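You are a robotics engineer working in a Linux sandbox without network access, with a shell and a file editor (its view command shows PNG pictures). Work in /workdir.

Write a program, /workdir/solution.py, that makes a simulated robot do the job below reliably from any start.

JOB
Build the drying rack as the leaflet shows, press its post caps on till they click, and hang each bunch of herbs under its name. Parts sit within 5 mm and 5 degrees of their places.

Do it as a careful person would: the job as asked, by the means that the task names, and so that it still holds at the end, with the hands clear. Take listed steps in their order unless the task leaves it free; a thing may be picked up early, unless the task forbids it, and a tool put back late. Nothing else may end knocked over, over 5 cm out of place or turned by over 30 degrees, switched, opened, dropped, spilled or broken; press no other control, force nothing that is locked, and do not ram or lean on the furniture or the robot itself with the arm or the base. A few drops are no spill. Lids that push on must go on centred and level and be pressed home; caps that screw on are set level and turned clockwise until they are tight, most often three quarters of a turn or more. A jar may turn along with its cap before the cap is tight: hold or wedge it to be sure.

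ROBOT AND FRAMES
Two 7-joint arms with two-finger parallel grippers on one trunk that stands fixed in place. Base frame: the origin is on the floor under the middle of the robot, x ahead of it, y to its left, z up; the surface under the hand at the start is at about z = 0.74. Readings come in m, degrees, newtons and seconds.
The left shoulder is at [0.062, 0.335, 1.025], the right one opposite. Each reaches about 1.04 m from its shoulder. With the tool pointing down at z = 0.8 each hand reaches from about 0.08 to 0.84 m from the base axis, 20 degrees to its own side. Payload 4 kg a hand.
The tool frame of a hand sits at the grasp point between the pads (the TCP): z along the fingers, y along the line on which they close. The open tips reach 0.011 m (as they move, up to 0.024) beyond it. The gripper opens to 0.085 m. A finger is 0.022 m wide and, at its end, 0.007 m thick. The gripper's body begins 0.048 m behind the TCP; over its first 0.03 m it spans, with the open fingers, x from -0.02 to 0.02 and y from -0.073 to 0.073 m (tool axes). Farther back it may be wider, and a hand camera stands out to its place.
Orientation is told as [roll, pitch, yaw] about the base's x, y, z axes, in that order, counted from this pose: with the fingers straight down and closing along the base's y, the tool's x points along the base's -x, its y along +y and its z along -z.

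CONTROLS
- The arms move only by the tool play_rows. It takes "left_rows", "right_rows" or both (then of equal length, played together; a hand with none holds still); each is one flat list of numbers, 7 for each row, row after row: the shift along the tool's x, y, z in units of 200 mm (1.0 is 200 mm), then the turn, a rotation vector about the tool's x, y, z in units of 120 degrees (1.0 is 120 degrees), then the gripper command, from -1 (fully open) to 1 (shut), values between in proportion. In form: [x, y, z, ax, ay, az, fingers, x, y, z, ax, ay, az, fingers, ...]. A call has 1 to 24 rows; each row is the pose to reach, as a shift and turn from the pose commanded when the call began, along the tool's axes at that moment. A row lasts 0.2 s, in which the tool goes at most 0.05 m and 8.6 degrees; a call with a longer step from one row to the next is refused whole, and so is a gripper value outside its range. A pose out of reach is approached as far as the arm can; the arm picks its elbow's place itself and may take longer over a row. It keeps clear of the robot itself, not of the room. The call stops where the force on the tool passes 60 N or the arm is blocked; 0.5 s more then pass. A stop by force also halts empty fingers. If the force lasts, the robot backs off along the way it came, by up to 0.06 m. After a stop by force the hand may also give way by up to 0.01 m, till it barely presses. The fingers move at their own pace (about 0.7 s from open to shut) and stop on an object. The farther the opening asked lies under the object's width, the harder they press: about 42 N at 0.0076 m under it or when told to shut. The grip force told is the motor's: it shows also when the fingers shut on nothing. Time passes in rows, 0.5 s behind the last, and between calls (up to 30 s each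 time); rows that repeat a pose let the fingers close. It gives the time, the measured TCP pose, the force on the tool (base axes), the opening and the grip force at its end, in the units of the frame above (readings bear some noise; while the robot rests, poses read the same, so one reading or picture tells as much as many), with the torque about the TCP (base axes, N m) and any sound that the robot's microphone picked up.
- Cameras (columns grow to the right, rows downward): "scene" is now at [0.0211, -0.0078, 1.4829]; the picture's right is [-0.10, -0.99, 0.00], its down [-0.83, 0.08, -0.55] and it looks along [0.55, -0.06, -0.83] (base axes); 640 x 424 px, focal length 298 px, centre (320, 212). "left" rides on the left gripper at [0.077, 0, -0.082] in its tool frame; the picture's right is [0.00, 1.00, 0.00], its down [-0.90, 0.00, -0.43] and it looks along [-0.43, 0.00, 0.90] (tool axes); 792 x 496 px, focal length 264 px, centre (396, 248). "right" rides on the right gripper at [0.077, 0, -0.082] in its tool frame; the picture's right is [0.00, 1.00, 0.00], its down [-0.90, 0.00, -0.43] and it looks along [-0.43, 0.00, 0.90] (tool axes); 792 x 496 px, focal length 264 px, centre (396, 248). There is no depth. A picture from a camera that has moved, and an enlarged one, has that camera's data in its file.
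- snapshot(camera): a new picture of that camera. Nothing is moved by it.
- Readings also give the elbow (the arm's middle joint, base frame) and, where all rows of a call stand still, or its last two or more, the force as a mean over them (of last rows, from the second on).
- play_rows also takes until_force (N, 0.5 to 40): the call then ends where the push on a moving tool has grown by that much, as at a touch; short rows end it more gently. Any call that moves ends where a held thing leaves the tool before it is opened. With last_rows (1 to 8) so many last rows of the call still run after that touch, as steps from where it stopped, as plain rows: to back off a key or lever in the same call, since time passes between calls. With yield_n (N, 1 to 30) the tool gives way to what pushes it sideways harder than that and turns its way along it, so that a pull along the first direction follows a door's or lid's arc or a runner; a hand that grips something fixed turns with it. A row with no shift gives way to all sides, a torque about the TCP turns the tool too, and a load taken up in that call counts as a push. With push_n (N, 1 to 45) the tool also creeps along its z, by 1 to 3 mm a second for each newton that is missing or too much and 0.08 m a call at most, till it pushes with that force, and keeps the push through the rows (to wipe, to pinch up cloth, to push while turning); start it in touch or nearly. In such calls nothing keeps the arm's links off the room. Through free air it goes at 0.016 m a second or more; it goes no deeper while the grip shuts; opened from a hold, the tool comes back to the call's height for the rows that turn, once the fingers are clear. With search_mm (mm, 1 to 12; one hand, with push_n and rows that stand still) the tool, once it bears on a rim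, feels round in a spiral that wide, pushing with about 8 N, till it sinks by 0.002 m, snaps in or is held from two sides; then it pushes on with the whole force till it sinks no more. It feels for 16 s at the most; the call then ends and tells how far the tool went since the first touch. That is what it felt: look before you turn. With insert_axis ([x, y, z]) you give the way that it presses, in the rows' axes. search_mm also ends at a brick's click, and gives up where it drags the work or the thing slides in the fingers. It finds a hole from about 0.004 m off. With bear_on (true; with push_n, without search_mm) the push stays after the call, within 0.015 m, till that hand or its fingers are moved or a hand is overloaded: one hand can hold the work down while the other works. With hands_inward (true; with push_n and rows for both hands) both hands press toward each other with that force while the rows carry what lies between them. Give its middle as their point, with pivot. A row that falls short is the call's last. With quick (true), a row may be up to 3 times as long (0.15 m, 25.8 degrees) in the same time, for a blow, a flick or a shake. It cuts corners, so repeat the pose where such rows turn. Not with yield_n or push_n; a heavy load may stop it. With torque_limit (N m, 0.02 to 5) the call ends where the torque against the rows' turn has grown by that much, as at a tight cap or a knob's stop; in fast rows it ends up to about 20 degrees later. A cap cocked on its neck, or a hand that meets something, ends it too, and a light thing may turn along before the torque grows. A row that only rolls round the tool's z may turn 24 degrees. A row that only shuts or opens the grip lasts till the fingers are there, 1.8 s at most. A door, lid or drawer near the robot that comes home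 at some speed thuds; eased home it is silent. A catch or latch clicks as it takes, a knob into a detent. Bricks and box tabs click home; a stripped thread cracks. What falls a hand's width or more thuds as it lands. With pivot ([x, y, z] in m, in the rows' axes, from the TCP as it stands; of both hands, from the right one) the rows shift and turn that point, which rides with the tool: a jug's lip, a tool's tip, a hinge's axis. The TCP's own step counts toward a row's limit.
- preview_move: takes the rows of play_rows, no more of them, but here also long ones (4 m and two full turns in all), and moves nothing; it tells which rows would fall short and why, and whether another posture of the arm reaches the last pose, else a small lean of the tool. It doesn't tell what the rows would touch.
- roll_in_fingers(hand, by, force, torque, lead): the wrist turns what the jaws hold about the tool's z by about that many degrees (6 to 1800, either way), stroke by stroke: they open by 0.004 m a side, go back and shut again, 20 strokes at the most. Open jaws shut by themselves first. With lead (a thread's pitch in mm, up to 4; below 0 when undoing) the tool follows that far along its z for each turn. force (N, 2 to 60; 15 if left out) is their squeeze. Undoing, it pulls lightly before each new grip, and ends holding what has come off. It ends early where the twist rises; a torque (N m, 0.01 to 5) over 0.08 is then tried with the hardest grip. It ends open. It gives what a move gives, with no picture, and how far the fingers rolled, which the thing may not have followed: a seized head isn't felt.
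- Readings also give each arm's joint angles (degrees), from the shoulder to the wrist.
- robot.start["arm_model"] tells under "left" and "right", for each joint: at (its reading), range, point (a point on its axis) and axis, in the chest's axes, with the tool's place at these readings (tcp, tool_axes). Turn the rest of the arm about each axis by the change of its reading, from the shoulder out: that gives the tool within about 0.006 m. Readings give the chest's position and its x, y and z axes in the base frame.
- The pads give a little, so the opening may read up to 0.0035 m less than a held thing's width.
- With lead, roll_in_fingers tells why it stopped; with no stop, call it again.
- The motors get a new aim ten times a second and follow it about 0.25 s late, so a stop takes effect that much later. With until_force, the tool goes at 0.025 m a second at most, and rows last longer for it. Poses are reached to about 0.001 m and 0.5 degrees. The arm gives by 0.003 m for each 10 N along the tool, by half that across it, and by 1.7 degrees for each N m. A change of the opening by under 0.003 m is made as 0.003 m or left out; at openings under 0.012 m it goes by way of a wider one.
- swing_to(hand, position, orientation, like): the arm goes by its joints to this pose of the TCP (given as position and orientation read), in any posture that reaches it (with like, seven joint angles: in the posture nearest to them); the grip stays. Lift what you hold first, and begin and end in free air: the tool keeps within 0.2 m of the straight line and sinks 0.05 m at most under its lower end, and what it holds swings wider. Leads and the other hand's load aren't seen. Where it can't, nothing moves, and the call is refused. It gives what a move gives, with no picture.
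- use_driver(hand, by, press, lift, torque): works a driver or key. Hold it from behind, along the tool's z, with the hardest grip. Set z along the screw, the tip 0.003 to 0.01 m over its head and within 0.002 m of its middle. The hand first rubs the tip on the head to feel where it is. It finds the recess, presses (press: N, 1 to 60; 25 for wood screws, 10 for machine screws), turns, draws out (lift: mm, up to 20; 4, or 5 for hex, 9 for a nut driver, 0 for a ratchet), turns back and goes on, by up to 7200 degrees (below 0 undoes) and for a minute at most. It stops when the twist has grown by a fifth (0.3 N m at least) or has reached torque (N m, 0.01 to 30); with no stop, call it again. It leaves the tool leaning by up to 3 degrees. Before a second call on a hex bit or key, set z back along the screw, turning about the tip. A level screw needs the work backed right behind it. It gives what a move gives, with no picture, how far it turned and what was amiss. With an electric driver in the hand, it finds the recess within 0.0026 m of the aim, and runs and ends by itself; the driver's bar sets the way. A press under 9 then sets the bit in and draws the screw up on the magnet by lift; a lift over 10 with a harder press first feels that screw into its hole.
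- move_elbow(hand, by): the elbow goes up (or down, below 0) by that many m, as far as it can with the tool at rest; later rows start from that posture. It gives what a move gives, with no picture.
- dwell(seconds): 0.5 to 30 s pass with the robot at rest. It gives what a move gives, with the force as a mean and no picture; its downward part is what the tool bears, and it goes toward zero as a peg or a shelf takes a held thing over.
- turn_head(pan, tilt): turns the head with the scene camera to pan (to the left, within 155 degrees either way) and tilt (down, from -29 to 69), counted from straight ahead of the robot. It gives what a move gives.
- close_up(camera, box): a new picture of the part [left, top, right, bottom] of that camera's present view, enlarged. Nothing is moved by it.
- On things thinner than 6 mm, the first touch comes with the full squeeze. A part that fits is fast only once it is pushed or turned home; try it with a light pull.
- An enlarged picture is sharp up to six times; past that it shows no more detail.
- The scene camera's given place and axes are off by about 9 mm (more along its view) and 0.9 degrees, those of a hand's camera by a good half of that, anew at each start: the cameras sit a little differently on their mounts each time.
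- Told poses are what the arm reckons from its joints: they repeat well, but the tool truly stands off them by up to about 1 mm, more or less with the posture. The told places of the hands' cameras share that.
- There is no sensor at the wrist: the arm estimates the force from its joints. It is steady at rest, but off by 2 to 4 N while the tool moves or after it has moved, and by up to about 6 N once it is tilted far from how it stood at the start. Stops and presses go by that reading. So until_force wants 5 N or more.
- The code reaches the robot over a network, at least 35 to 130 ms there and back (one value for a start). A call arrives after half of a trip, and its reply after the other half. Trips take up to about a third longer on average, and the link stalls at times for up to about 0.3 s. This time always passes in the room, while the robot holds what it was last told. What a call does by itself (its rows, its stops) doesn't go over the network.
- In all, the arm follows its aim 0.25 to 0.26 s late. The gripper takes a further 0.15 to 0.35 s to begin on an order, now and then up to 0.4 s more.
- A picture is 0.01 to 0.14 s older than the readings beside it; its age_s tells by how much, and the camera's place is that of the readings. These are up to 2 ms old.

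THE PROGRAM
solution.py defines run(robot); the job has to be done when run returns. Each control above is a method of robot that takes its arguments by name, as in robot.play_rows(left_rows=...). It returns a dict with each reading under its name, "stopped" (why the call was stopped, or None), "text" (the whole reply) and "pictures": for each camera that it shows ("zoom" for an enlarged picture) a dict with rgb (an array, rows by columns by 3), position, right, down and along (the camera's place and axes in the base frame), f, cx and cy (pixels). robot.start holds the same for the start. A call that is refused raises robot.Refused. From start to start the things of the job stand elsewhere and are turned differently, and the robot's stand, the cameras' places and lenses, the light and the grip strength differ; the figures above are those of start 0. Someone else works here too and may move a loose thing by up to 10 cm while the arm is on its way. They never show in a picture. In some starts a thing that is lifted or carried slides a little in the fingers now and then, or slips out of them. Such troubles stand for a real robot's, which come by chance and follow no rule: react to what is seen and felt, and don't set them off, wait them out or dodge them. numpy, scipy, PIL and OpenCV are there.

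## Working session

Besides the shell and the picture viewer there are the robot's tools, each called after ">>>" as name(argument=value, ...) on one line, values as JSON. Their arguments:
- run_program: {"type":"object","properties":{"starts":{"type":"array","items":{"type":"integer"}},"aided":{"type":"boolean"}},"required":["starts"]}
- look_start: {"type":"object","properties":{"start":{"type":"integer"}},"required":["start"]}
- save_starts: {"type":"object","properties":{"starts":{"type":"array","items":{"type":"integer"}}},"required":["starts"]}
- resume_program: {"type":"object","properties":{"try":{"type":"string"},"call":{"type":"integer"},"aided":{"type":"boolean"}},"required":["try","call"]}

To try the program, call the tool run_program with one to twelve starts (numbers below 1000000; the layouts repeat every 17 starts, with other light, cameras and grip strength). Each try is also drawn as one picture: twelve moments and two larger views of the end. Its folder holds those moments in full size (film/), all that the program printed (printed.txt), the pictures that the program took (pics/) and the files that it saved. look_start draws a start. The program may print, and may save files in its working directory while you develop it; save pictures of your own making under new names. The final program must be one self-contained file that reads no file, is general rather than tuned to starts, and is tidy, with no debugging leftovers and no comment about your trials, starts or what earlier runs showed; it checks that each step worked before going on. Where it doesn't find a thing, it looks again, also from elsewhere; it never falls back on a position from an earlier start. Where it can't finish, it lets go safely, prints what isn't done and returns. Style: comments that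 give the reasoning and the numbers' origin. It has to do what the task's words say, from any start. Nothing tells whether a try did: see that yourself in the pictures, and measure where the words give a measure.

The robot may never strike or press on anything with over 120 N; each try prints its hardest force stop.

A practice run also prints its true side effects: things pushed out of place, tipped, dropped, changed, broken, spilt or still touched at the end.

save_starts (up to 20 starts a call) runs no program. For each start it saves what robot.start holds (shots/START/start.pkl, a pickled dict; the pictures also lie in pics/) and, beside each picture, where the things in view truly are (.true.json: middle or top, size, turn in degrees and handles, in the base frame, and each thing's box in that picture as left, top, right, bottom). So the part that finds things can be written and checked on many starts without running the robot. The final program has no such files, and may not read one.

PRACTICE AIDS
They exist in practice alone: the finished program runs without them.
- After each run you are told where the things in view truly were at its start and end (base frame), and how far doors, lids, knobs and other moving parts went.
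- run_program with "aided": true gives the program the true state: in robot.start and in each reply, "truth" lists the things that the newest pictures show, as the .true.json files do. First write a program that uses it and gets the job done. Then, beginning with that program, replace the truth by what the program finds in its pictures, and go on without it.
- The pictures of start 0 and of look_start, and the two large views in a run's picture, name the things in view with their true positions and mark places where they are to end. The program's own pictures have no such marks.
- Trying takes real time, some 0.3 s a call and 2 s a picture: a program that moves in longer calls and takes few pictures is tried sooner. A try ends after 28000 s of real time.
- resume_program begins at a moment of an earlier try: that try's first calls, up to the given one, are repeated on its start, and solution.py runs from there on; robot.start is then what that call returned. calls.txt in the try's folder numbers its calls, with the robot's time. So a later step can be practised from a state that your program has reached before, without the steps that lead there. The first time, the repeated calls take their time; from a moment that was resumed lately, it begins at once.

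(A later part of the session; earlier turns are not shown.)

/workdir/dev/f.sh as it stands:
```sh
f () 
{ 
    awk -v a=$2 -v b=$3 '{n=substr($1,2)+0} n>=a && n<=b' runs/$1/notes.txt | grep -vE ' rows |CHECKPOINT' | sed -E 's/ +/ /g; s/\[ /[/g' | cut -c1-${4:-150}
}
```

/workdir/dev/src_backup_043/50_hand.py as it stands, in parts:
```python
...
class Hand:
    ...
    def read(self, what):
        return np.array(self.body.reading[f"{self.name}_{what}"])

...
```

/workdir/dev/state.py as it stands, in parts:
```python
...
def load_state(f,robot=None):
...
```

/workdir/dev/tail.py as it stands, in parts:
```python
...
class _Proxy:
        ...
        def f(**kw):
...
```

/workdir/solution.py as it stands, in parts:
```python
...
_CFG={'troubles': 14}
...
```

View /workdir/pics/m.png

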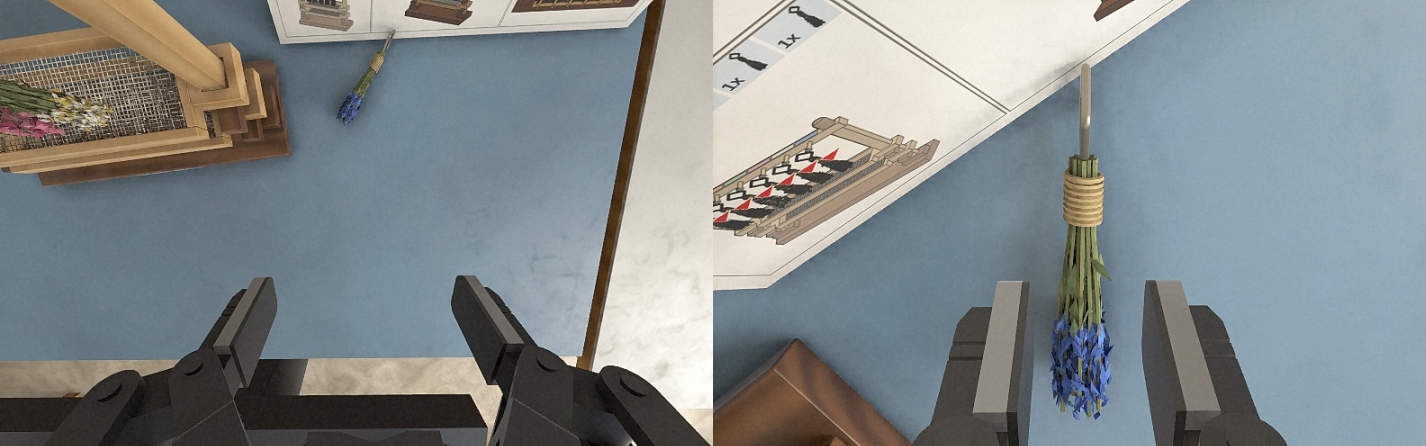

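```bash
cd /workdir && cat dev/build.py; ls dev/*.py | tr '\n' ' '; cat dev/state.py; cat src/0*.py dev/tail*.py 2>/dev/null | head -120
```

```text
"""build.py clean | dev [stop=N] [resume=runs/X/state_N.pkl] [extra.py]"""
import sys,glob,re,os
src=''.join(open(f).read() for f in sorted(glob.glob('/workdir/src/[0-9]*.py')))
if sys.argv[1]=='clean':
    src=''.join(l for l in src.splitlines(True) if not l.rstrip().endswith('# dev')).rstrip()+'\n'
    assert 'note(' not in src and 'checkpoint' not in src
else:
    cfg={}
    for f in sys.argv[2:]:
        if f.startswith('stop='): cfg['stop']=int(f[5:])
        elif f.startswith('troubles='): cfg['troubles']=int(f[9:])
        elif f.startswith('hook='): cfg['hook']=os.path.abspath(f[5:])
        elif f.startswith('resume='): cfg['resume']=os.path.abspath(f[7:]); assert os.path.exists(cfg['resume'])
        else: src+='\n\n'+open(f).read()
    src+=f'\n\n_CFG={cfg}\n'+open('/workdir/dev/state.py').read()+open('/workdir/dev/tail.py').read()
compile(src,'solution.py','exec')
open('/workdir/solution.py','w').write(src); print(len(src.splitlines()),'lines')
dev/ba.py dev/ba2.py dev/ba3.py dev/build.py dev/cmp_b.py dev/cmp_m.py dev/e1.py dev/e2.py dev/e3.py dev/ed.py dev/hook1.py dev/hook2.py dev/load.py dev/mini.py dev/models0.py dev/mont.py dev/names.py dev/old_fit.py dev/old_shape.py dev/ortho.py dev/pad.py dev/pic.py dev/replay.py dev/show.py dev/state.py dev/stats.py dev/t_as.py dev/t_as2.py dev/t_att.py dev/t_b.py dev/t_c.py dev/t_cap.py dev/t_cf.py dev/t_cf2.py dev/t_e.py dev/t_e2.py dev/t_e3.py dev/t_elbow.py dev/t_felt.py dev/t_h.py dev/t_hand.py dev/t_holds.py dev/t_hole.py dev/t_hole2.py dev/t_k.py dev/t_k2.py dev/t_k3.py dev/t_key.py dev/t_kin.py dev/t_l.py dev/t_lab.py dev/t_m.py dev/t_map.py dev/t_near.py dev/t_p2.py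 dev/t_pad.py dev/t_pad2.py dev/t_pad3.py dev/t_pad4.py dev/t_pad5.py dev/t_park.py dev/t_plan.py dev/t_pr.py dev/t_reach.py dev/t_roll.py dev/t_sim.py dev/t_slip.py dev/t_st.py dev/t_sv.py dev/t_sw.py dev/t_tum.py dev/t_tum2.py dev/t_w.py dev/t_way.py dev/t_why.py dev/tail.py dev/truth.py dev/x_survey.py import pickle as _pk, io as _io, types as _ty, os as _os
def _get(name): return globals()[name]
def _none(): return None
class _P(_pk.Pickler):
    def persistent_id(s,o):
        if isinstance(o,Kind): return ('g',o.name.upper())
        if isinstance(o,type) and globals().get(o.__name__) is o and o.__module__==Kind.__module__: return ('g',o.__name__)
        if isinstance(o,_ty.FunctionType) and o.__module__==Kind.__module__: return ('n',)
        if type(o).__name__ in('_Proxy','Replay'): return ('r',)
class _U(_pk.Unpickler):
    def persistent_load(s,p): return globals()[p[1]] if p[0]=='g' else s.robot if p[0]=='r' else None
def dump_state(b,f):
    for c in [b.body.scene]+[h.camera for h in b.hands]: c.first.smooth=None
    b.body.reading={k:v for k,v in b.body.reading.items() if k!='pictures'}
    _P(open(f,'wb')).dump(b)
def load_state(f,robot=None):
    u=_U(open(f,'rb')); u.robot=robot; b=u.load()
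    new=leaflet()
    if not hasattr(b,'rack'): b.rack=Rack(b.bench); del b.seats
    b.body.sound=''; vars(b).setdefault('surveyed',True); vars(b).setdefault('roomy',None); vars(b).setdefault('sited',True)
    for p in b.bench.parts:
        if p.seat: p.seat=[s for s in new if s.name==p.seat.name][0]
        for k,v in vars(Part(p.kind,p.T)).items(): vars(p).setdefault(k,v)
    for o,fresh in ((b.bench,Bench(b.body)),(b.rack,Rack(b.bench))):
        for k,v in vars(fresh).items(): vars(o).setdefault(k,v)
    b.rack.seats=new
    if b.bench.labels is None and b.bench.of(RAIL): b.bench.labels=b.bench.of(RAIL)[0].colour
    for h in b.hands:
        if not hasattr(h,'parks'):
            h.parks=[shift(x,y*h.side,z)@turn(Z,180+yaw*h.side)@DOWN for x,y,z,yaw in ((0.32,0.52,1.08,45),(0.1,0.72,1.12,80))]
            h.parked=Obstacles([],np.concatenate([h.limbs(h.chain.postures(h.parks[1])[0])],axis=1)[0])
    return b
import time as _tm, traceback as _tb, json as _js
np.set_printoptions(suppress=True,precision=2,linewidth=200)
_L=[]; _S={'t':0,'pics':0,'base':0}; _F=open('notes.txt','w')
def note(*a):
    print(f'[{len(_L)+_S["base"]} {_S["t"]:.0f}s]',*[round(float(x),2) if isinstance(x,(float,np.floating)) else x for x in a],file=_F,flush=True)
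    if a[0]=='TROUBLE':
        _S['troubles']=_S.get('troubles',0)+1
        if _S['troubles']>_CFG.get('troubles',5): raise _Stop()
class _Stop(Exception): pass
def checkpoint(b):
    n=len(_L)+_S['base']; dump_state(b,f'state_{n}.pkl'); note('CHECKPOINT',len(b.rack.built()))
    if _CFG.get('stop') is not None and len(b.rack.built())>=_CFG['stop'] and b.bench.reserved: raise _Stop()
def _light(r):
    r=dict(r); r['pictures']={k:{a:b for a,b in p.items() if a!='rgb'} for k,p in r.get('pictures',{}).items()}; return r
class _Proxy:
    def __init__(s,robot): s._r=robot; s.start=robot.start; s.Refused=robot.Refused
    def __getattr__(s,name):
        def f(**kw):
            try: r=getattr(s._r,name)(**kw)
            except s.Refused as e:
                _L.append((name,kw,dict(refused=str(e)))); note('REFUSED',e); raise
            _S['t']=r.get('time',_S['t']); _S['pics']+=bool(r.get('pictures'))
            _L.append((name,kw,_light(r)))
            odd=[l for l in r.get('text','').split('\n') if not l.startswith(('left_','right_','time','chest','head pan','left joints','right joints','taken','stopped in row','stops so far')) and 'cx and cy' not in l] if 'time' in r else []
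            if r.get('stopped') and 'as much as was asked' not in str(r['stopped']): odd.append(str(r['stopped']))
            if odd: note('REPLY',' | '.join(odd)[:300])
            return r
        return f
_run=run
def run(robot):
    t0=_tm.time(); c0=_tm.process_time(); P=_Proxy(robot)
    try:
        if _CFG.get('resume'):
            b=load_state(_CFG['resume'],P); _S['base']=int(_CFG['resume'].split('_')[-1][:-4])
            if _CFG.get('hook'): exec(open(_CFG['hook']).read(),dict(globals(),b=b))
            b.work(); b.stand_down()
        else: _run(P)
    except _Stop: pass
    except Exception: print(_tb.format_exc()[-150:]); note(_tb.format_exc())
    finally:
        _pk.dump((_light(robot.start),_L),open('log.pkl','wb'))
        print('real',round(_tm.time()-t0),'cpu',round(_tm.process_time()-c0),'calls',len(_L),_S)
def _overlay(v,items,others=()):
    im=np.clip(255*(v.smooth[:,:,::-1]/255)**0.8,0,255).astype(np.uint8).copy()
    for s,T,keep in items:
        e=Edges(v,s,T,1.5*MM,[o[:2] for o in items if o[1] is not T]+list(others),keep)
        if not len(e.uv): continue
        p,w=e.nearest(0*e.step,0.35*MM)
        for uv,ww in zip(e.uv,w): cv2.circle(im,tuple(int(round(c*16)) for c in uv),16,(0,255,0) if ww>.25 else (0,0,255),-1,cv2.LINE_AA,4)
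    return im
def show(views,guesses,others=(),watcher=None,eye=None):
    t=_tm.process_time(); ims=[]
    for v in views:
        v=copy.copy(v)
        if v.camera is watcher: v.T=v.T@eye.T
        ims.append(_overlay(v,[(g.shape,g.T,g.keep) for g in guesses],others))
    cv2.imwrite(f'fit_{len(_L)+_S["base"]:04d}.jpg',np.hstack(ims),[cv2.IMWRITE_JPEG_QUALITY,88])
```

```bash
cd /workdir && python3 - <<'E'
s=open('dev/build.py').read()
s=s.replace("cfg['resume']=os.path.abspath(f[7:]); assert os.path.exists(cfg['resume'])","cfg.setdefault('resume',[]).append(os.path.abspath(f[7:])); assert os.path.exists(f[7:])")
open('dev/build.py','w').write(s)
s=open('dev/tail.py').read()
s=s.replace("""            b=load_state(_CFG['resume'],P); _S['base']=int(_CFG['resume'].split('_')[-1][:-4])
""","""            f,b=min(((f,load_state(f,P)) for f in _CFG['resume']),key=lambda o:abs(o[1].body.reading['time']-robot.start['time']))
            _S['base']=int(f.split('_')[-1][:-4])
""")
open('dev/tail.py','w').write(s)
E
python3 dev/build.py dev troubles=8 resume=runs/044_start184/state_652.pkl resume=runs/042_start179/state_690.pkl
```

```text
2874 lines
```

>>> resume_program(try="044_start184", call=652)

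```text
start 184: the program ran to its end; ended at 1369 s after 97 calls; force stops 0; side effects: none; picture: runs/045_start184/film.png
truly, at the start (base frame, m): rack base middle [0.712, 0.048, 0.757], turned -101.0 degrees; rack post middle [0.455, 0.029, 0.75], turned 91.0 degrees; drying screen middle [0.63, 0.298, 0.748], turned 1.0 degrees; wooden key middle [0.601, -0.343, 0.746], turned -82.0 degrees; wooden key middle [0.765, -0.377, 0.746], turned -155.0 degrees; rack post middle [0.499, 0.034, 0.75], turned 89.0 degrees; drying screen middle [0.69, 0.429, 0.748], turned -2.0 degrees; wooden key middle [0.749, -0.479, 0.746], turned -118.0 degrees; wooden key middle [0.502, -0.405, 0.746], turned -57.0 degrees; lavender bunch middle [0.665, -0.217, 0.752], turned -88.0 degrees; marigold bunch middle [0.504, -0.149, 0.752], turned -91.0 degrees; mint bunch middle [0.666, -0.282, 0.752], turned -100.0 degrees; rose bunch middle [0.52, -0.285, 0.752], turned -89.0 degrees; chamomile bunch middle [0.695, -0.158, 0.752], turned -96.0 degrees; cornflower bunch middle [0.482, -0.213, 0.752], turned -101.0 degrees; peg rail middle [0.573, 0.052, 0.749], turned -88.0 degrees
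truly, at the end (base frame, m): rack base middle [0.615, 0.049, 0.757], turned -96.0 degrees; rack post middle [0.601, -0.085, 0.879], turned 84.0 degrees; drying screen middle [0.614, 0.049, 0.852], turned 84.0 degrees; wooden key middle [0.624, 0.184, 0.838], turned -96.0 degrees; wooden key middle [0.624, 0.184, 0.796], turned -96.0 degrees; rack post middle [0.628, 0.183, 0.879], turned 84.0 degrees; drying screen middle [0.614, 0.05, 0.81], turned -96.0 degrees; wooden key middle [0.597, -0.085, 0.796], turned -96.0 degrees; wooden key middle [0.596, -0.085, 0.838], turned -96.0 degrees; lavender bunch middle [0.597, 0.149, 0.94], turned -96.0 degrees; marigold bunch middle [0.593, 0.111, 0.94], turned -96.0 degrees; mint bunch middle [0.588, 0.072, 0.94], turned -96.0 degrees; rose bunch middle [0.584, 0.033, 0.94], turned -96.0 degrees; chamomile bunch middle [0.581, -0.006, 0.94], turned -97.0 degrees; cornflower bunch middle [0.576, -0.045, 0.94], turned -96.0 degrees; peg rail middle [0.596, 0.051, 0.994], turned -96.0 degrees
real 199 cpu 32 calls 97 {'t': 1368.7, 'pics': 33, 'base': 652, 'troubles': 2}
```

>>> resume_program(try="042_start179", call=690)

```text
start 179: the program ran to its end; ended at 1464 s after 73 calls; force stops 0; side effects: none; picture: runs/046_start179/film.png
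truly, at the start (base frame, m): rack base middle [0.711, 0.079, 0.757], turned -3.0 degrees; rack post middle [0.341, 0.03, 0.75], turned 87.0 degrees; drying screen middle [0.47, 0.237, 0.748], turned -4.0 degrees; wooden key middle [0.517, -0.452, 0.746], turned 164.0 degrees; wooden key middle [0.365, -0.48, 0.746], turned 140.0 degrees; rack post middle [0.391, 0.006, 0.75], turned 88.0 degrees; drying screen middle [0.483, 0.356, 0.748], turned 0.0 degrees; wooden key middle [0.363, -0.411, 0.746], turned -98.0 degrees; wooden key middle [0.618, -0.415, 0.746], turned -70.0 degrees; lavender bunch middle [0.568, -0.263, 0.752], turned -90.0 degrees; marigold bunch middle [0.445, -0.193, 0.752], turned -89.0 degrees; mint bunch middle [0.571, -0.337, 0.752], turned -91.0 degrees; rose bunch middle [0.384, -0.341, 0.752], turned -98.0 degrees; chamomile bunch middle [0.601, -0.183, 0.752], turned -109.0 degrees; cornflower bunch middle [0.404, -0.261, 0.752], turned -100.0 degrees; peg rail middle [0.483, 0.013, 0.749], turned -91.0 degrees
truly, at the end (base frame, m): rack base middle [0.64, 0.006, 0.757], turned -83.0 degrees; rack post middle [0.656, -0.128, 0.879], turned 96.0 degrees; drying screen middle [0.64, 0.006, 0.81], turned -83.0 degrees; wooden key middle [0.619, 0.139, 0.796], turned -82.0 degrees; wooden key middle [0.651, -0.128, 0.796], turned -84.0 degrees; rack post middle [0.623, 0.14, 0.879], turned 97.0 degrees; drying screen middle [0.64, 0.005, 0.852], turned -83.0 degrees; wooden key middle [0.651, -0.128, 0.838], turned -83.0 degrees; wooden key middle [0.619, 0.139, 0.838], turned -82.0 degrees; lavender bunch middle [0.601, 0.1, 0.94], turned -83.0 degrees; marigold bunch middle [0.606, 0.061, 0.94], turned -83.0 degrees; mint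 bunch middle [0.61, 0.022, 0.94], turned -83.0 degrees; rose bunch middle [0.614, -0.016, 0.94], turned -83.0 degrees; chamomile bunch middle [0.619, -0.055, 0.94], turned -83.0 degrees; cornflower bunch middle [0.624, -0.094, 0.94], turned -83.0 degrees; peg rail middle [0.621, 0.004, 0.994], turned -83.0 degrees
real 246 cpu 18 calls 73 {'t': 1463.9, 'pics': 23, 'base': 690, 'troubles': 1}
```

```bash
cd /workdir; . dev/f.sh; f 045_start184 0 1000 130 | grep -vE "measure|pushed|reach|aim"; echo; f 046_start179 0 1000 130 | grep -vE "measure|pushed|reach|aim"
```

```text
[654 1193s] TROUBLE the right arm was held up on its way
[657 1196s] bunch [0.77 0.03 0.02]
[659 1201s] rack 0 0.69 675 [-0.23 -1.42 -0.13 -0.19 0.08 0.2 ]
[659 1201s] fill the bunch for peg 5 right 3.54 [0.65 -0.19 0.75]
[663 1210s] others -0.15 [23.66 14.81 7.37 2.78 2.29]
[663 1210s] confirm bunch 0.89 0.8 70 [-0.43 0.59 -0.64 0.25 -0.85 45.72]
[663 1210s] TROUBLE the bunch does not lie as it seemed to
[663 1210s] aside bunch 6 4.27 [0.64 -0.19 0.75]
[666 1214s] confirm bunch 0.88 0.77 60 [0.04 -0.26 0.26 0.23 -0.18 0.19]
[669 1220s] took bunch 12.0 30.2 [-0.4 0.1 1.4]
[670 1220s] confirm bunch 0.88 0.78 55 [-2.3 -3.13 -1.46 3.45 -1.55 -0.47]
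[677 1236s] confirm bunch 0.8 0.75 48 [-1.97 0.82 1.43 -0.36 -2. -0.53]
[677 1236s] fill the bunch for peg 5 right 2.0 [0.64 -0.19 0.75]
[677 1236s] swing right 3 [-9.2 85.4 -17.9 9.9 -18.3 114.3 -150.5] to [15.6 36.76 8.52 97.75 -18.11 32.71 -147.85] 0.14
[682 1244s] confirm bunch 0.93 0.87 60 [0.63 -0.55 0.45 1.26 -0.1 1.07]
[685 1249s] took bunch 12.3 32.6 [-0.2 -1.9 1.8]
[686 1249s] confirm bunch 0.9 0.85 67 [0.19 -0.69 -1.03 0.81 -0.54 0.19]
[687 1252s] swing right 4 [17. 41.3 10. 95.1 -21.3 31.2 -145.7] to [45.09 48.64 -33.69 115.9 107.01 94.78 -153.02] 0.5
[693 1267s] watch 26 [0.81 0.59 -0.02]
[694 1267s] rack 0 0.64 495 [-2.07 -3.54 -0.16 -0.14 0.2 0.15]
[696 1267s] shifted 166.68 184.45
[712 1294s] holds the bunch for peg 5 0.84 152 0.79 [-0.14 -0.14 0.03 -0.52 -0.18 -0.37]
[712 1294s] fill the bunch for peg 6 right 2.46 [0.48 -0.21 0.75]
[716 1304s] confirm bunch 0.89 0.93 86 [0.87 0.4 -0.04 0.86 0.75 0.55]
[719 1310s] took bunch 12.3 26.8 [-1.6 0. 0.1]
[720 1310s] confirm bunch 0.88 0.87 84 [0.08 -0.38 -0.31 0.66 0.82 -0.63]
[723 1321s] watch 25 [0.81 0.58 -0.02]
[724 1321s] rack 0 0.64 416 [-2.29 -7.36 0.04 -0.75 0.19 0.17]
[726 1321s] shifted 142.49 163.39
[742 1347s] holds the bunch for peg 6 0.84 152 0.76 [-0.14 -0.13 -0.07 -0.99 -0.37 0.44]
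[747 1360s] rack 0 0.56 871 [1.18 -2.02 -0.47 -0.37 -0.09 -0.02]
[747 1360s] holds the upper screen 0.65 167 0.93 [0.31 -0.28 -0.63 -0.31 -0.38 -0.67]
[747 1360s] holds the lower screen 0.67 189 0.93 [-0.35 -0.44 -0.36 0.1 -0.06 0.06]
[747 1360s] holds the rail 0.61 278 0.93 [-0.14 0.37 0.27 1.14 0.02 0.16]
[747 1360s] holds the right post 0.91 45 0.83 [-0.14 -0.54 0.46 0.16 -0.24 -0.52]
[747 1360s] holds the left post 0.87 45 0.69 [0.4 -0.38 -0.27 0.72 0.28 0.21]
[747 1360s] holds the bunch for peg 6 0.75 20 0.62 [-0.32 -0.54 -0.46 -0.07 -0.36 1.65]
[747 1360s] holds the bunch for peg 1 0.9 20 0.61 [0.03 -0.89 -0.51 0.24 -0.37 -0.89]
[747 1360s] holds the bunch for peg 2 0.73 26 0.6 [-0.06 -1.02 -0.43 0.27 -0.38 0.35]
[747 1360s] holds the bunch for peg 4 0.62 29 0.62 [-0.49 -1.01 -0.61 -0.45 -0.64 1.14]
[747 1360s] holds the bunch for peg 3 0.8 30 0.61 [-0.24 -1.18 -0.38 -0.07 -0.42 -0.61]
[747 1360s] holds the lower right key 0.75 12 0.83 [-0.27 -1.62 -1.6 0.43 0.18 -0.01]
[747 1360s] holds the upper right key 0.75 12 0.86 [1.06 -0.26 -0.91 0.67 0.23 0.3 ]
[747 1360s] holds the lower left key 0.75 12 0.77 [0.25 -0.77 -0.72 0.07 0.17 -0.12]
[747 1360s] holds the upper left key 0.67 12 0.73 [-0.5 0.63 -0.23 0.08 -0.04 -0.15]
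[747 1360s] holds the left cap 1.0 10 0.71 [0.31 -0.63 -0.13 0.51 0.05 0.09]
[747 1360s] holds the right cap 0.94 17 0.61 [-0.26 -0.78 0.03 0.04 0.08 0.06]
[747 1360s] holds the bunch for peg 5 0.85 26 0.6 [-0.33 -0.66 -0.28 0.44 -0.28 -0.5 ]

[693 1337s] bunch [0.52 0.03 0.02]
[693 1337s] fill the bunch for peg 6 right 6.36 [0.7 -0.26 0.75]
[696 1342s] others -7.81 [7.54 -2.01 -7.3 -8.1 -8.47]
[696 1342s] others 7.54 [20.31 18.52 18.3 14.44]
[696 1342s] confirm bunch 0.73 0.83 64 [-1.69 2.43 -3.31 2.75 -5.74 89.74]
[696 1342s] TROUBLE the bunch does not lie as it seemed to
[696 1342s] aside bunch 7 4.92 [0.5 -0.26 0.75]
[699 1348s] confirm bunch 0.76 0.88 60 [1.03 -0.09 -0. -0.06 0.85 -0.62]
[702 1354s] took bunch 12.2 32.4 [0.4 0. 0.1]
[703 1354s] confirm bunch 0.57 0.9 63 [0.12 0.3 -0.33 0.7 0.15 0.23]
[710 1368s] others -6.47 [23.97 1.53 0.96 -4.43 -6.35]
[710 1368s] confirm bunch 0.75 0.88 56 [-2.07 2.24 -0.25 1.34 1.07 45.2 ]
[710 1368s] aside bunch 9 5.05 [0.5 -0.26 0.75]
[713 1373s] confirm bunch 0.88 0.85 59 [-0.42 -0.14 0.75 0.19 -0.12 0.58]
[716 1379s] took bunch 11.9 31.9 [1.2 0.7 1.7]
[717 1379s] confirm bunch 0.91 0.84 55 [-3.24 -2.86 -1.13 3.63 -1.9 0.19]
[724 1392s] confirm bunch 0.79 0.89 56 [-0.81 0.9 2.67 -0.52 -0.41 -0.57]
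[724 1392s] fill the bunch for peg 6 right 3.34 [0.5 -0.26 0.75]
[727 1397s] confirm bunch 0.89 0.89 92 [-0.37 0.02 0.68 0.63 -0.79 0.9 ]
[730 1402s] took bunch 12.2 34.0 [-0.3 -0.2 1.3]
[731 1402s] confirm bunch 0.81 0.89 84 [0.24 -0.57 -0.51 0.51 1.04 -0.24]
[735 1416s] watch 26 [0.79 0.62 -0.03]
[736 1416s] rack 0 0.64 420 [0.12 -3.01 0.05 -0.68 0.08 0.12]
[754 1438s] holds the bunch for peg 6 0.89 148 0.87 [-0.1 0.33 -0.12 -0.72 -0.26 0.3 ]
[759 1452s] rack 0 0.64 862 [0.61 -1.58 0.22 -0.45 -0.07 -0.04]
[759 1452s] holds the lower screen 0.68 185 0.81 [1.09 0.06 -0.72 -0.52 0.63 1.01]
[759 1452s] holds the upper screen 0.71 168 0.81 [1.29 0.43 -0.45 -0.36 -0.6 -0.55]
[759 1452s] holds the rail 0.69 271 0.81 [0.29 -0.05 0.4 0.59 -0.12 0.77]
[759 1452s] holds the right post 0.91 45 0.81 [-0.68 -0.3 -0.45 0.42 -0.37 -1.25]
[759 1452s] holds the left post 0.8 45 0.69 [0.56 -0.53 0.14 0.6 0.09 -0.11]
[759 1452s] holds the bunch for peg 4 0.87 30 0.67 [-0.72 -0.27 -0.58 -0.1 -0.12 1.54]
[759 1452s] holds the bunch for peg 5 0.92 26 0.64 [-0.92 0.01 -0.41 0.31 -0.14 1.59]
[759 1452s] holds the bunch for peg 1 0.95 20 0.65 [-0.41 0.49 -0.64 0.37 -0.5 -3.08]
[759 1452s] holds the bunch for peg 2 0.96 27 0.65 [-0.72 0.33 -0.45 0.5 -0.57 -2.06]
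[759 1452s] holds the bunch for peg 3 0.73 30 0.66 [-1.01 -0.07 -0.52 -0.2 -0.78 -1.68]
[759 1452s] holds the lower right key 0.58 12 0.75 [-1.64 -1.25 -1.55 0.4 -0.23 -0.15]
[759 1452s] holds the upper right key 0.67 12 0.86 [0.94 0.09 -0.5 0.33 0.23 0.06]
[759 1452s] holds the lower left key 0.75 12 0.69 [0.62 -0.3 -0.98 0.21 -0.18 0.4 ]
[759 1452s] holds the upper left key 0.75 12 0.76 [0.34 0.72 -0.79 0.06 -0.34 0.25]
[759 1452s] holds the left cap 0.48 21 0.65 [-0.05 0.3 -0.22 0.46 -0.08 0.11]
[761 1455s] holds the left cap 0.77 22 0.82 [0.64 -0.62 0.4 -0.09 -0.04 -0.14]
[761 1455s] holds the right cap 0.7 10 0.6 [-0.16 -0.52 -0.16 0.31 -0.01 0.12]
[761 1455s] holds the bunch for peg 6 0.9 20 0.65 [-1.06 0.29 -0.36 0.32 -0.39 0.33]
```

```bash
cd /workdir && cat dev/t_sw.py; python3 dev/t_sw.py runs/045_start184 1 5 | grep -v "^     left" | cut -c1-200; . dev/f.sh; f 044_start184 505 532 130;  python3 dev/t_sw.py runs/044_start184 522 529 | cut -c1-200;  python3 dev/t_sw.py runs/044_start184 650 655 | grep -v "^     left"| cut -c1-200
```

```text
exec(open('/workdir/dev/replay.py').read())
d=sys.argv[1]; a,b=int(sys.argv[2]),int(sys.argv[3])
start,L=pickle.load(open(d+'/log.pkl','rb'))
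for i in range(a,b+1):
    n,kw,r=L[i-1]
    print(i,n,{k:(np.round(v,3) if not isinstance(v,str) and len(np.ravel(v))<10 else (v if isinstance(v,str) else len(v)//7)) for k,v in kw.items()})
    if 'time' in r:
        for h in ('left','right'):
            print('    ',h,r[h+'_position'],r[h+'_orientation'],r[h+'_joint angles'],r[h+'_width'],r[h+'_wrist_force'])
        print('    ',r['time'],r['stopped'],r.get('heard'))
1 play_rows {'right_rows': 16}
     right [0.6685, -0.2422, 0.899] [-7.0, 15.5, -86.7] [-16.9, 66.1, -62.2, 46.7, 37.1, 89.6, 71.4] 0.0237 [-0.5, -1.1, 0.6]
     1191.0 None None
2 play_rows {'right_rows': 6}
     right [0.6659, -0.2312, 0.8674] [-11.8, 8.0, -108.4] [-13.3, 66.2, -55.3, 48.1, 35.4, 86.6, 48.9] 0.0237 [-2.0, -1.3, 0.2]
     1192.7 None None
3 play_rows {'right_rows': 6}
     right [0.6971, -0.21, 0.9759] [0.3, 15.3, -90.3] [-13.2, 60.1, -62.3, 42.5, 36.6, 88.8, 65.5] 0.0237 [0.1, -0.5, -0.3]
     1194.6 None None
4 play_rows {'right_rows': array([ 0.,  0.,  0.,  0.,  0.,  0., -1.])}
     right [0.697, -0.2099, 0.9755] [0.3, 15.3, -90.3] [-13.2, 60.2, -62.3, 42.5, 36.6, 88.8, 65.5] 0.0852 [0.0, -0.6, -0.2]
     1196.3 None None
5 snapshot {'camera': 'right'}
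[506 916s] pressing -1.0 
[507 916s] pressing -0.4 
[508 917s] pressing 4.6 
[509 918s] pressing 9.0 
[510 919s] pressing 12.6 
[511 920s] REPLY heard: snap
[511 920s] pressing 16.1 snap
[513 922s] fill the bunch for peg 1 right 3.83 [0.67 -0.22 0.75]
[516 929s] confirm bunch 0.93 0.89 72 [0.17 1.4 -1.94 -1.02 1.06 1.68]
[524 939s] took bunch 12.3 32.2 [2.5 2.1 13.5]
[525 939s] confirm bunch 0.87 0.79 78 [-1.57 -5.63 0.37 4.12 0.18 0.24]
[527 943s] TROUBLE the right arm was held up on its way
[532 957s] rack 0 0.65 760 [-0.65 0.12 0.3 -0.24 0.05 0.27]
522 play_rows {'right_rows': 2}
     left [0.3199, 0.5198, 1.081] [-0.3, 0.1, -134.9] [12.4, 0.7, 49.7, 99.7, -0.1, 79.8, -7.8] 0.0315 [-1.2, 0.6, 0.0]
     right [0.6856, -0.2159, 0.7677] [-0.4, -6.7, -177.0] [18.0, 66.5, 24.3, 48.3, -23.7, 75.7, 4.2] 0.0243 [-3.1, 2.3, 18.6]
     937.3 None None
523 play_rows {'right_rows': 2}
     left [0.3199, 0.5198, 1.081] [-0.3, 0.1, -134.9] [12.4, 0.6, 49.7, 99.7, -0.1, 79.8, -7.8] 0.0315 [-1.2, 0.6, 0.0]
     right [0.6861, -0.2165, 0.7682] [-0.3, -7.3, -177.2] [17.7, 67.1, 24.3, 47.0, -23.6, 77.0, 3.7] 0.0243 [-1.7, 2.9, 19.1]
     938.2 None None
524 play_rows {'right_rows': array([0.  , 0.  , 0.  , 0.  , 0.  , 0.  , 0.91])}
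     left [0.3202, 0.5198, 1.0809] [-0.3, 0.1, -134.9] [12.4, 0.7, 49.7, 99.7, -0.1, 79.8, -7.8] 0.0315 [-1.0, 0.6, -0.3]
     right [0.6863, -0.2178, 0.7649] [0.4, -7.8, -177.7] [17.8, 67.8, 24.6, 45.9, -23.5, 77.7, 2.9] 0.0123 [2.5, 2.1, 13.5]
     939.4 None None
525 close_up {'camera': 'right', 'box': array([147, 191, 592, 469])}
526 play_rows {'right_rows': 7}
     left [0.3204, 0.5197, 1.0809] [-0.3, 0.1, -134.9] [12.4, 0.7, 49.7, 99.7, -0.1, 79.8, -7.8] 0.0315 [-1.1, 0.6, -0.1]
     right [0.6826, -0.2197, 0.8048] [0.7, -8.3, -177.8] [17.7, 64.9, 24.8, 44.8, -22.2, 82.1, 2.2] 0.0123 [-0.3, 0.3, -0.1]
     941.4 None None
527 play_rows {'right_rows': 6}
     left [0.3203, 0.5197, 1.0809] [-0.3, 0.1, -134.9] [12.4, 0.6, 49.7, 99.7, -0.1, 79.8, -7.8] 0.0315 [-1.2, 0.6, -0.1]
     right [0.6824, -0.2196, 0.7669] [0.7, -8.4, -177.8] [17.7, 67.5, 24.0, 46.2, -22.5, 78.2, 2.5] 0.0123 [-0.9, -0.1, 1.5]
     943.2 None None
528 play_rows {'right_rows': 18}
     left [0.3204, 0.5196, 1.0809] [-0.3, 0.1, -134.9] [12.4, 0.7, 49.7, 99.7, -0.1, 79.8, -7.8] 0.0315 [-0.6, 0.7, 0.2]
     right [0.3197, -0.5214, 1.0796] [-0.2, 0.1, 135.1] [6.4, 0.8, 44.4, 99.7, -0.7, 79.6, -6.8] 0.0123 [0.0, -0.3, 0.0]
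     947.6 None None
529 play_rows {'left_rows': 17}
     left [0.4784, 0.359, 1.0548] [-17.2, -9.9, 118.0] [32.8, 9.2, 28.1, 99.1, 14.6, 64.1, 52.8] 0.0315 [0.0, 2.2, 1.1]
     right [0.3198, -0.5213, 1.0797] [-0.2, 0.1, 135.0] [6.4, 0.8, 44.4, 99.7, -0.7, 79.5, -6.9] 0.0123 [-0.3, 0.4, 0.1]
     951.7 None None
650 play_rows {'right_rows': 20}
     right [0.7144, -0.1587, 0.8451] [0.0, -0.2, 173.2] [4.8, 65.7, -35.5, 39.9, 32.4, 81.0, -33.8] 0.0228 [-0.8, -1.2, 0.2]
     1169.7 None None
651 play_rows {'right_rows': array([0.  , 0.  , 0.  , 0.  , 0.  , 0.  , 0.43])}
     right [0.7142, -0.1587, 0.8453] [0.1, -0.2, 173.2] [4.8, 65.6, -35.5, 40.1, 32.4, 80.9, -33.9] 0.0228 [-0.8, -1.4, -0.1]
     1170.4 None None
652 close_up {'camera': 'right', 'box': array([234, 150, 551, 349])}
653 play_rows {'right_rows': 16}
     right [0.6958, -0.2103, 0.9759] [0.5, 15.3, -90.2] [-13.3, 59.3, -60.6, 43.4, 35.0, 87.9, 65.9] 0.0228 [0.1, -0.4, 1.0]
     1176.4 None None
654 play_rows {'right_rows': array([ 0.,  0.,  0.,  0.,  0.,  0., -1.])}
     right [0.6958, -0.2103, 0.9757] [0.5, 15.3, -90.2] [-13.3, 59.3, -60.6, 43.4, 35.0, 87.9, 65.9] 0.0852 [0.0, -0.4, 1.1]
     1178.0 None None
655 snapshot {'camera': 'right'}
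```

```bash
cd /workdir && python3 dev/build.py clean && awk 'length>120' solution.py && python3 dev/names.py; wc -l solution.py; grep -n -i -E "# dev|debug|trial|start [0-9]|earlier run|pickle|open\(" solution.py | head -20
```

```text
2747 lines
undefined set()
unused ['run']
unknown self attrs set()
unread attrs set()
2747 solution.py
```

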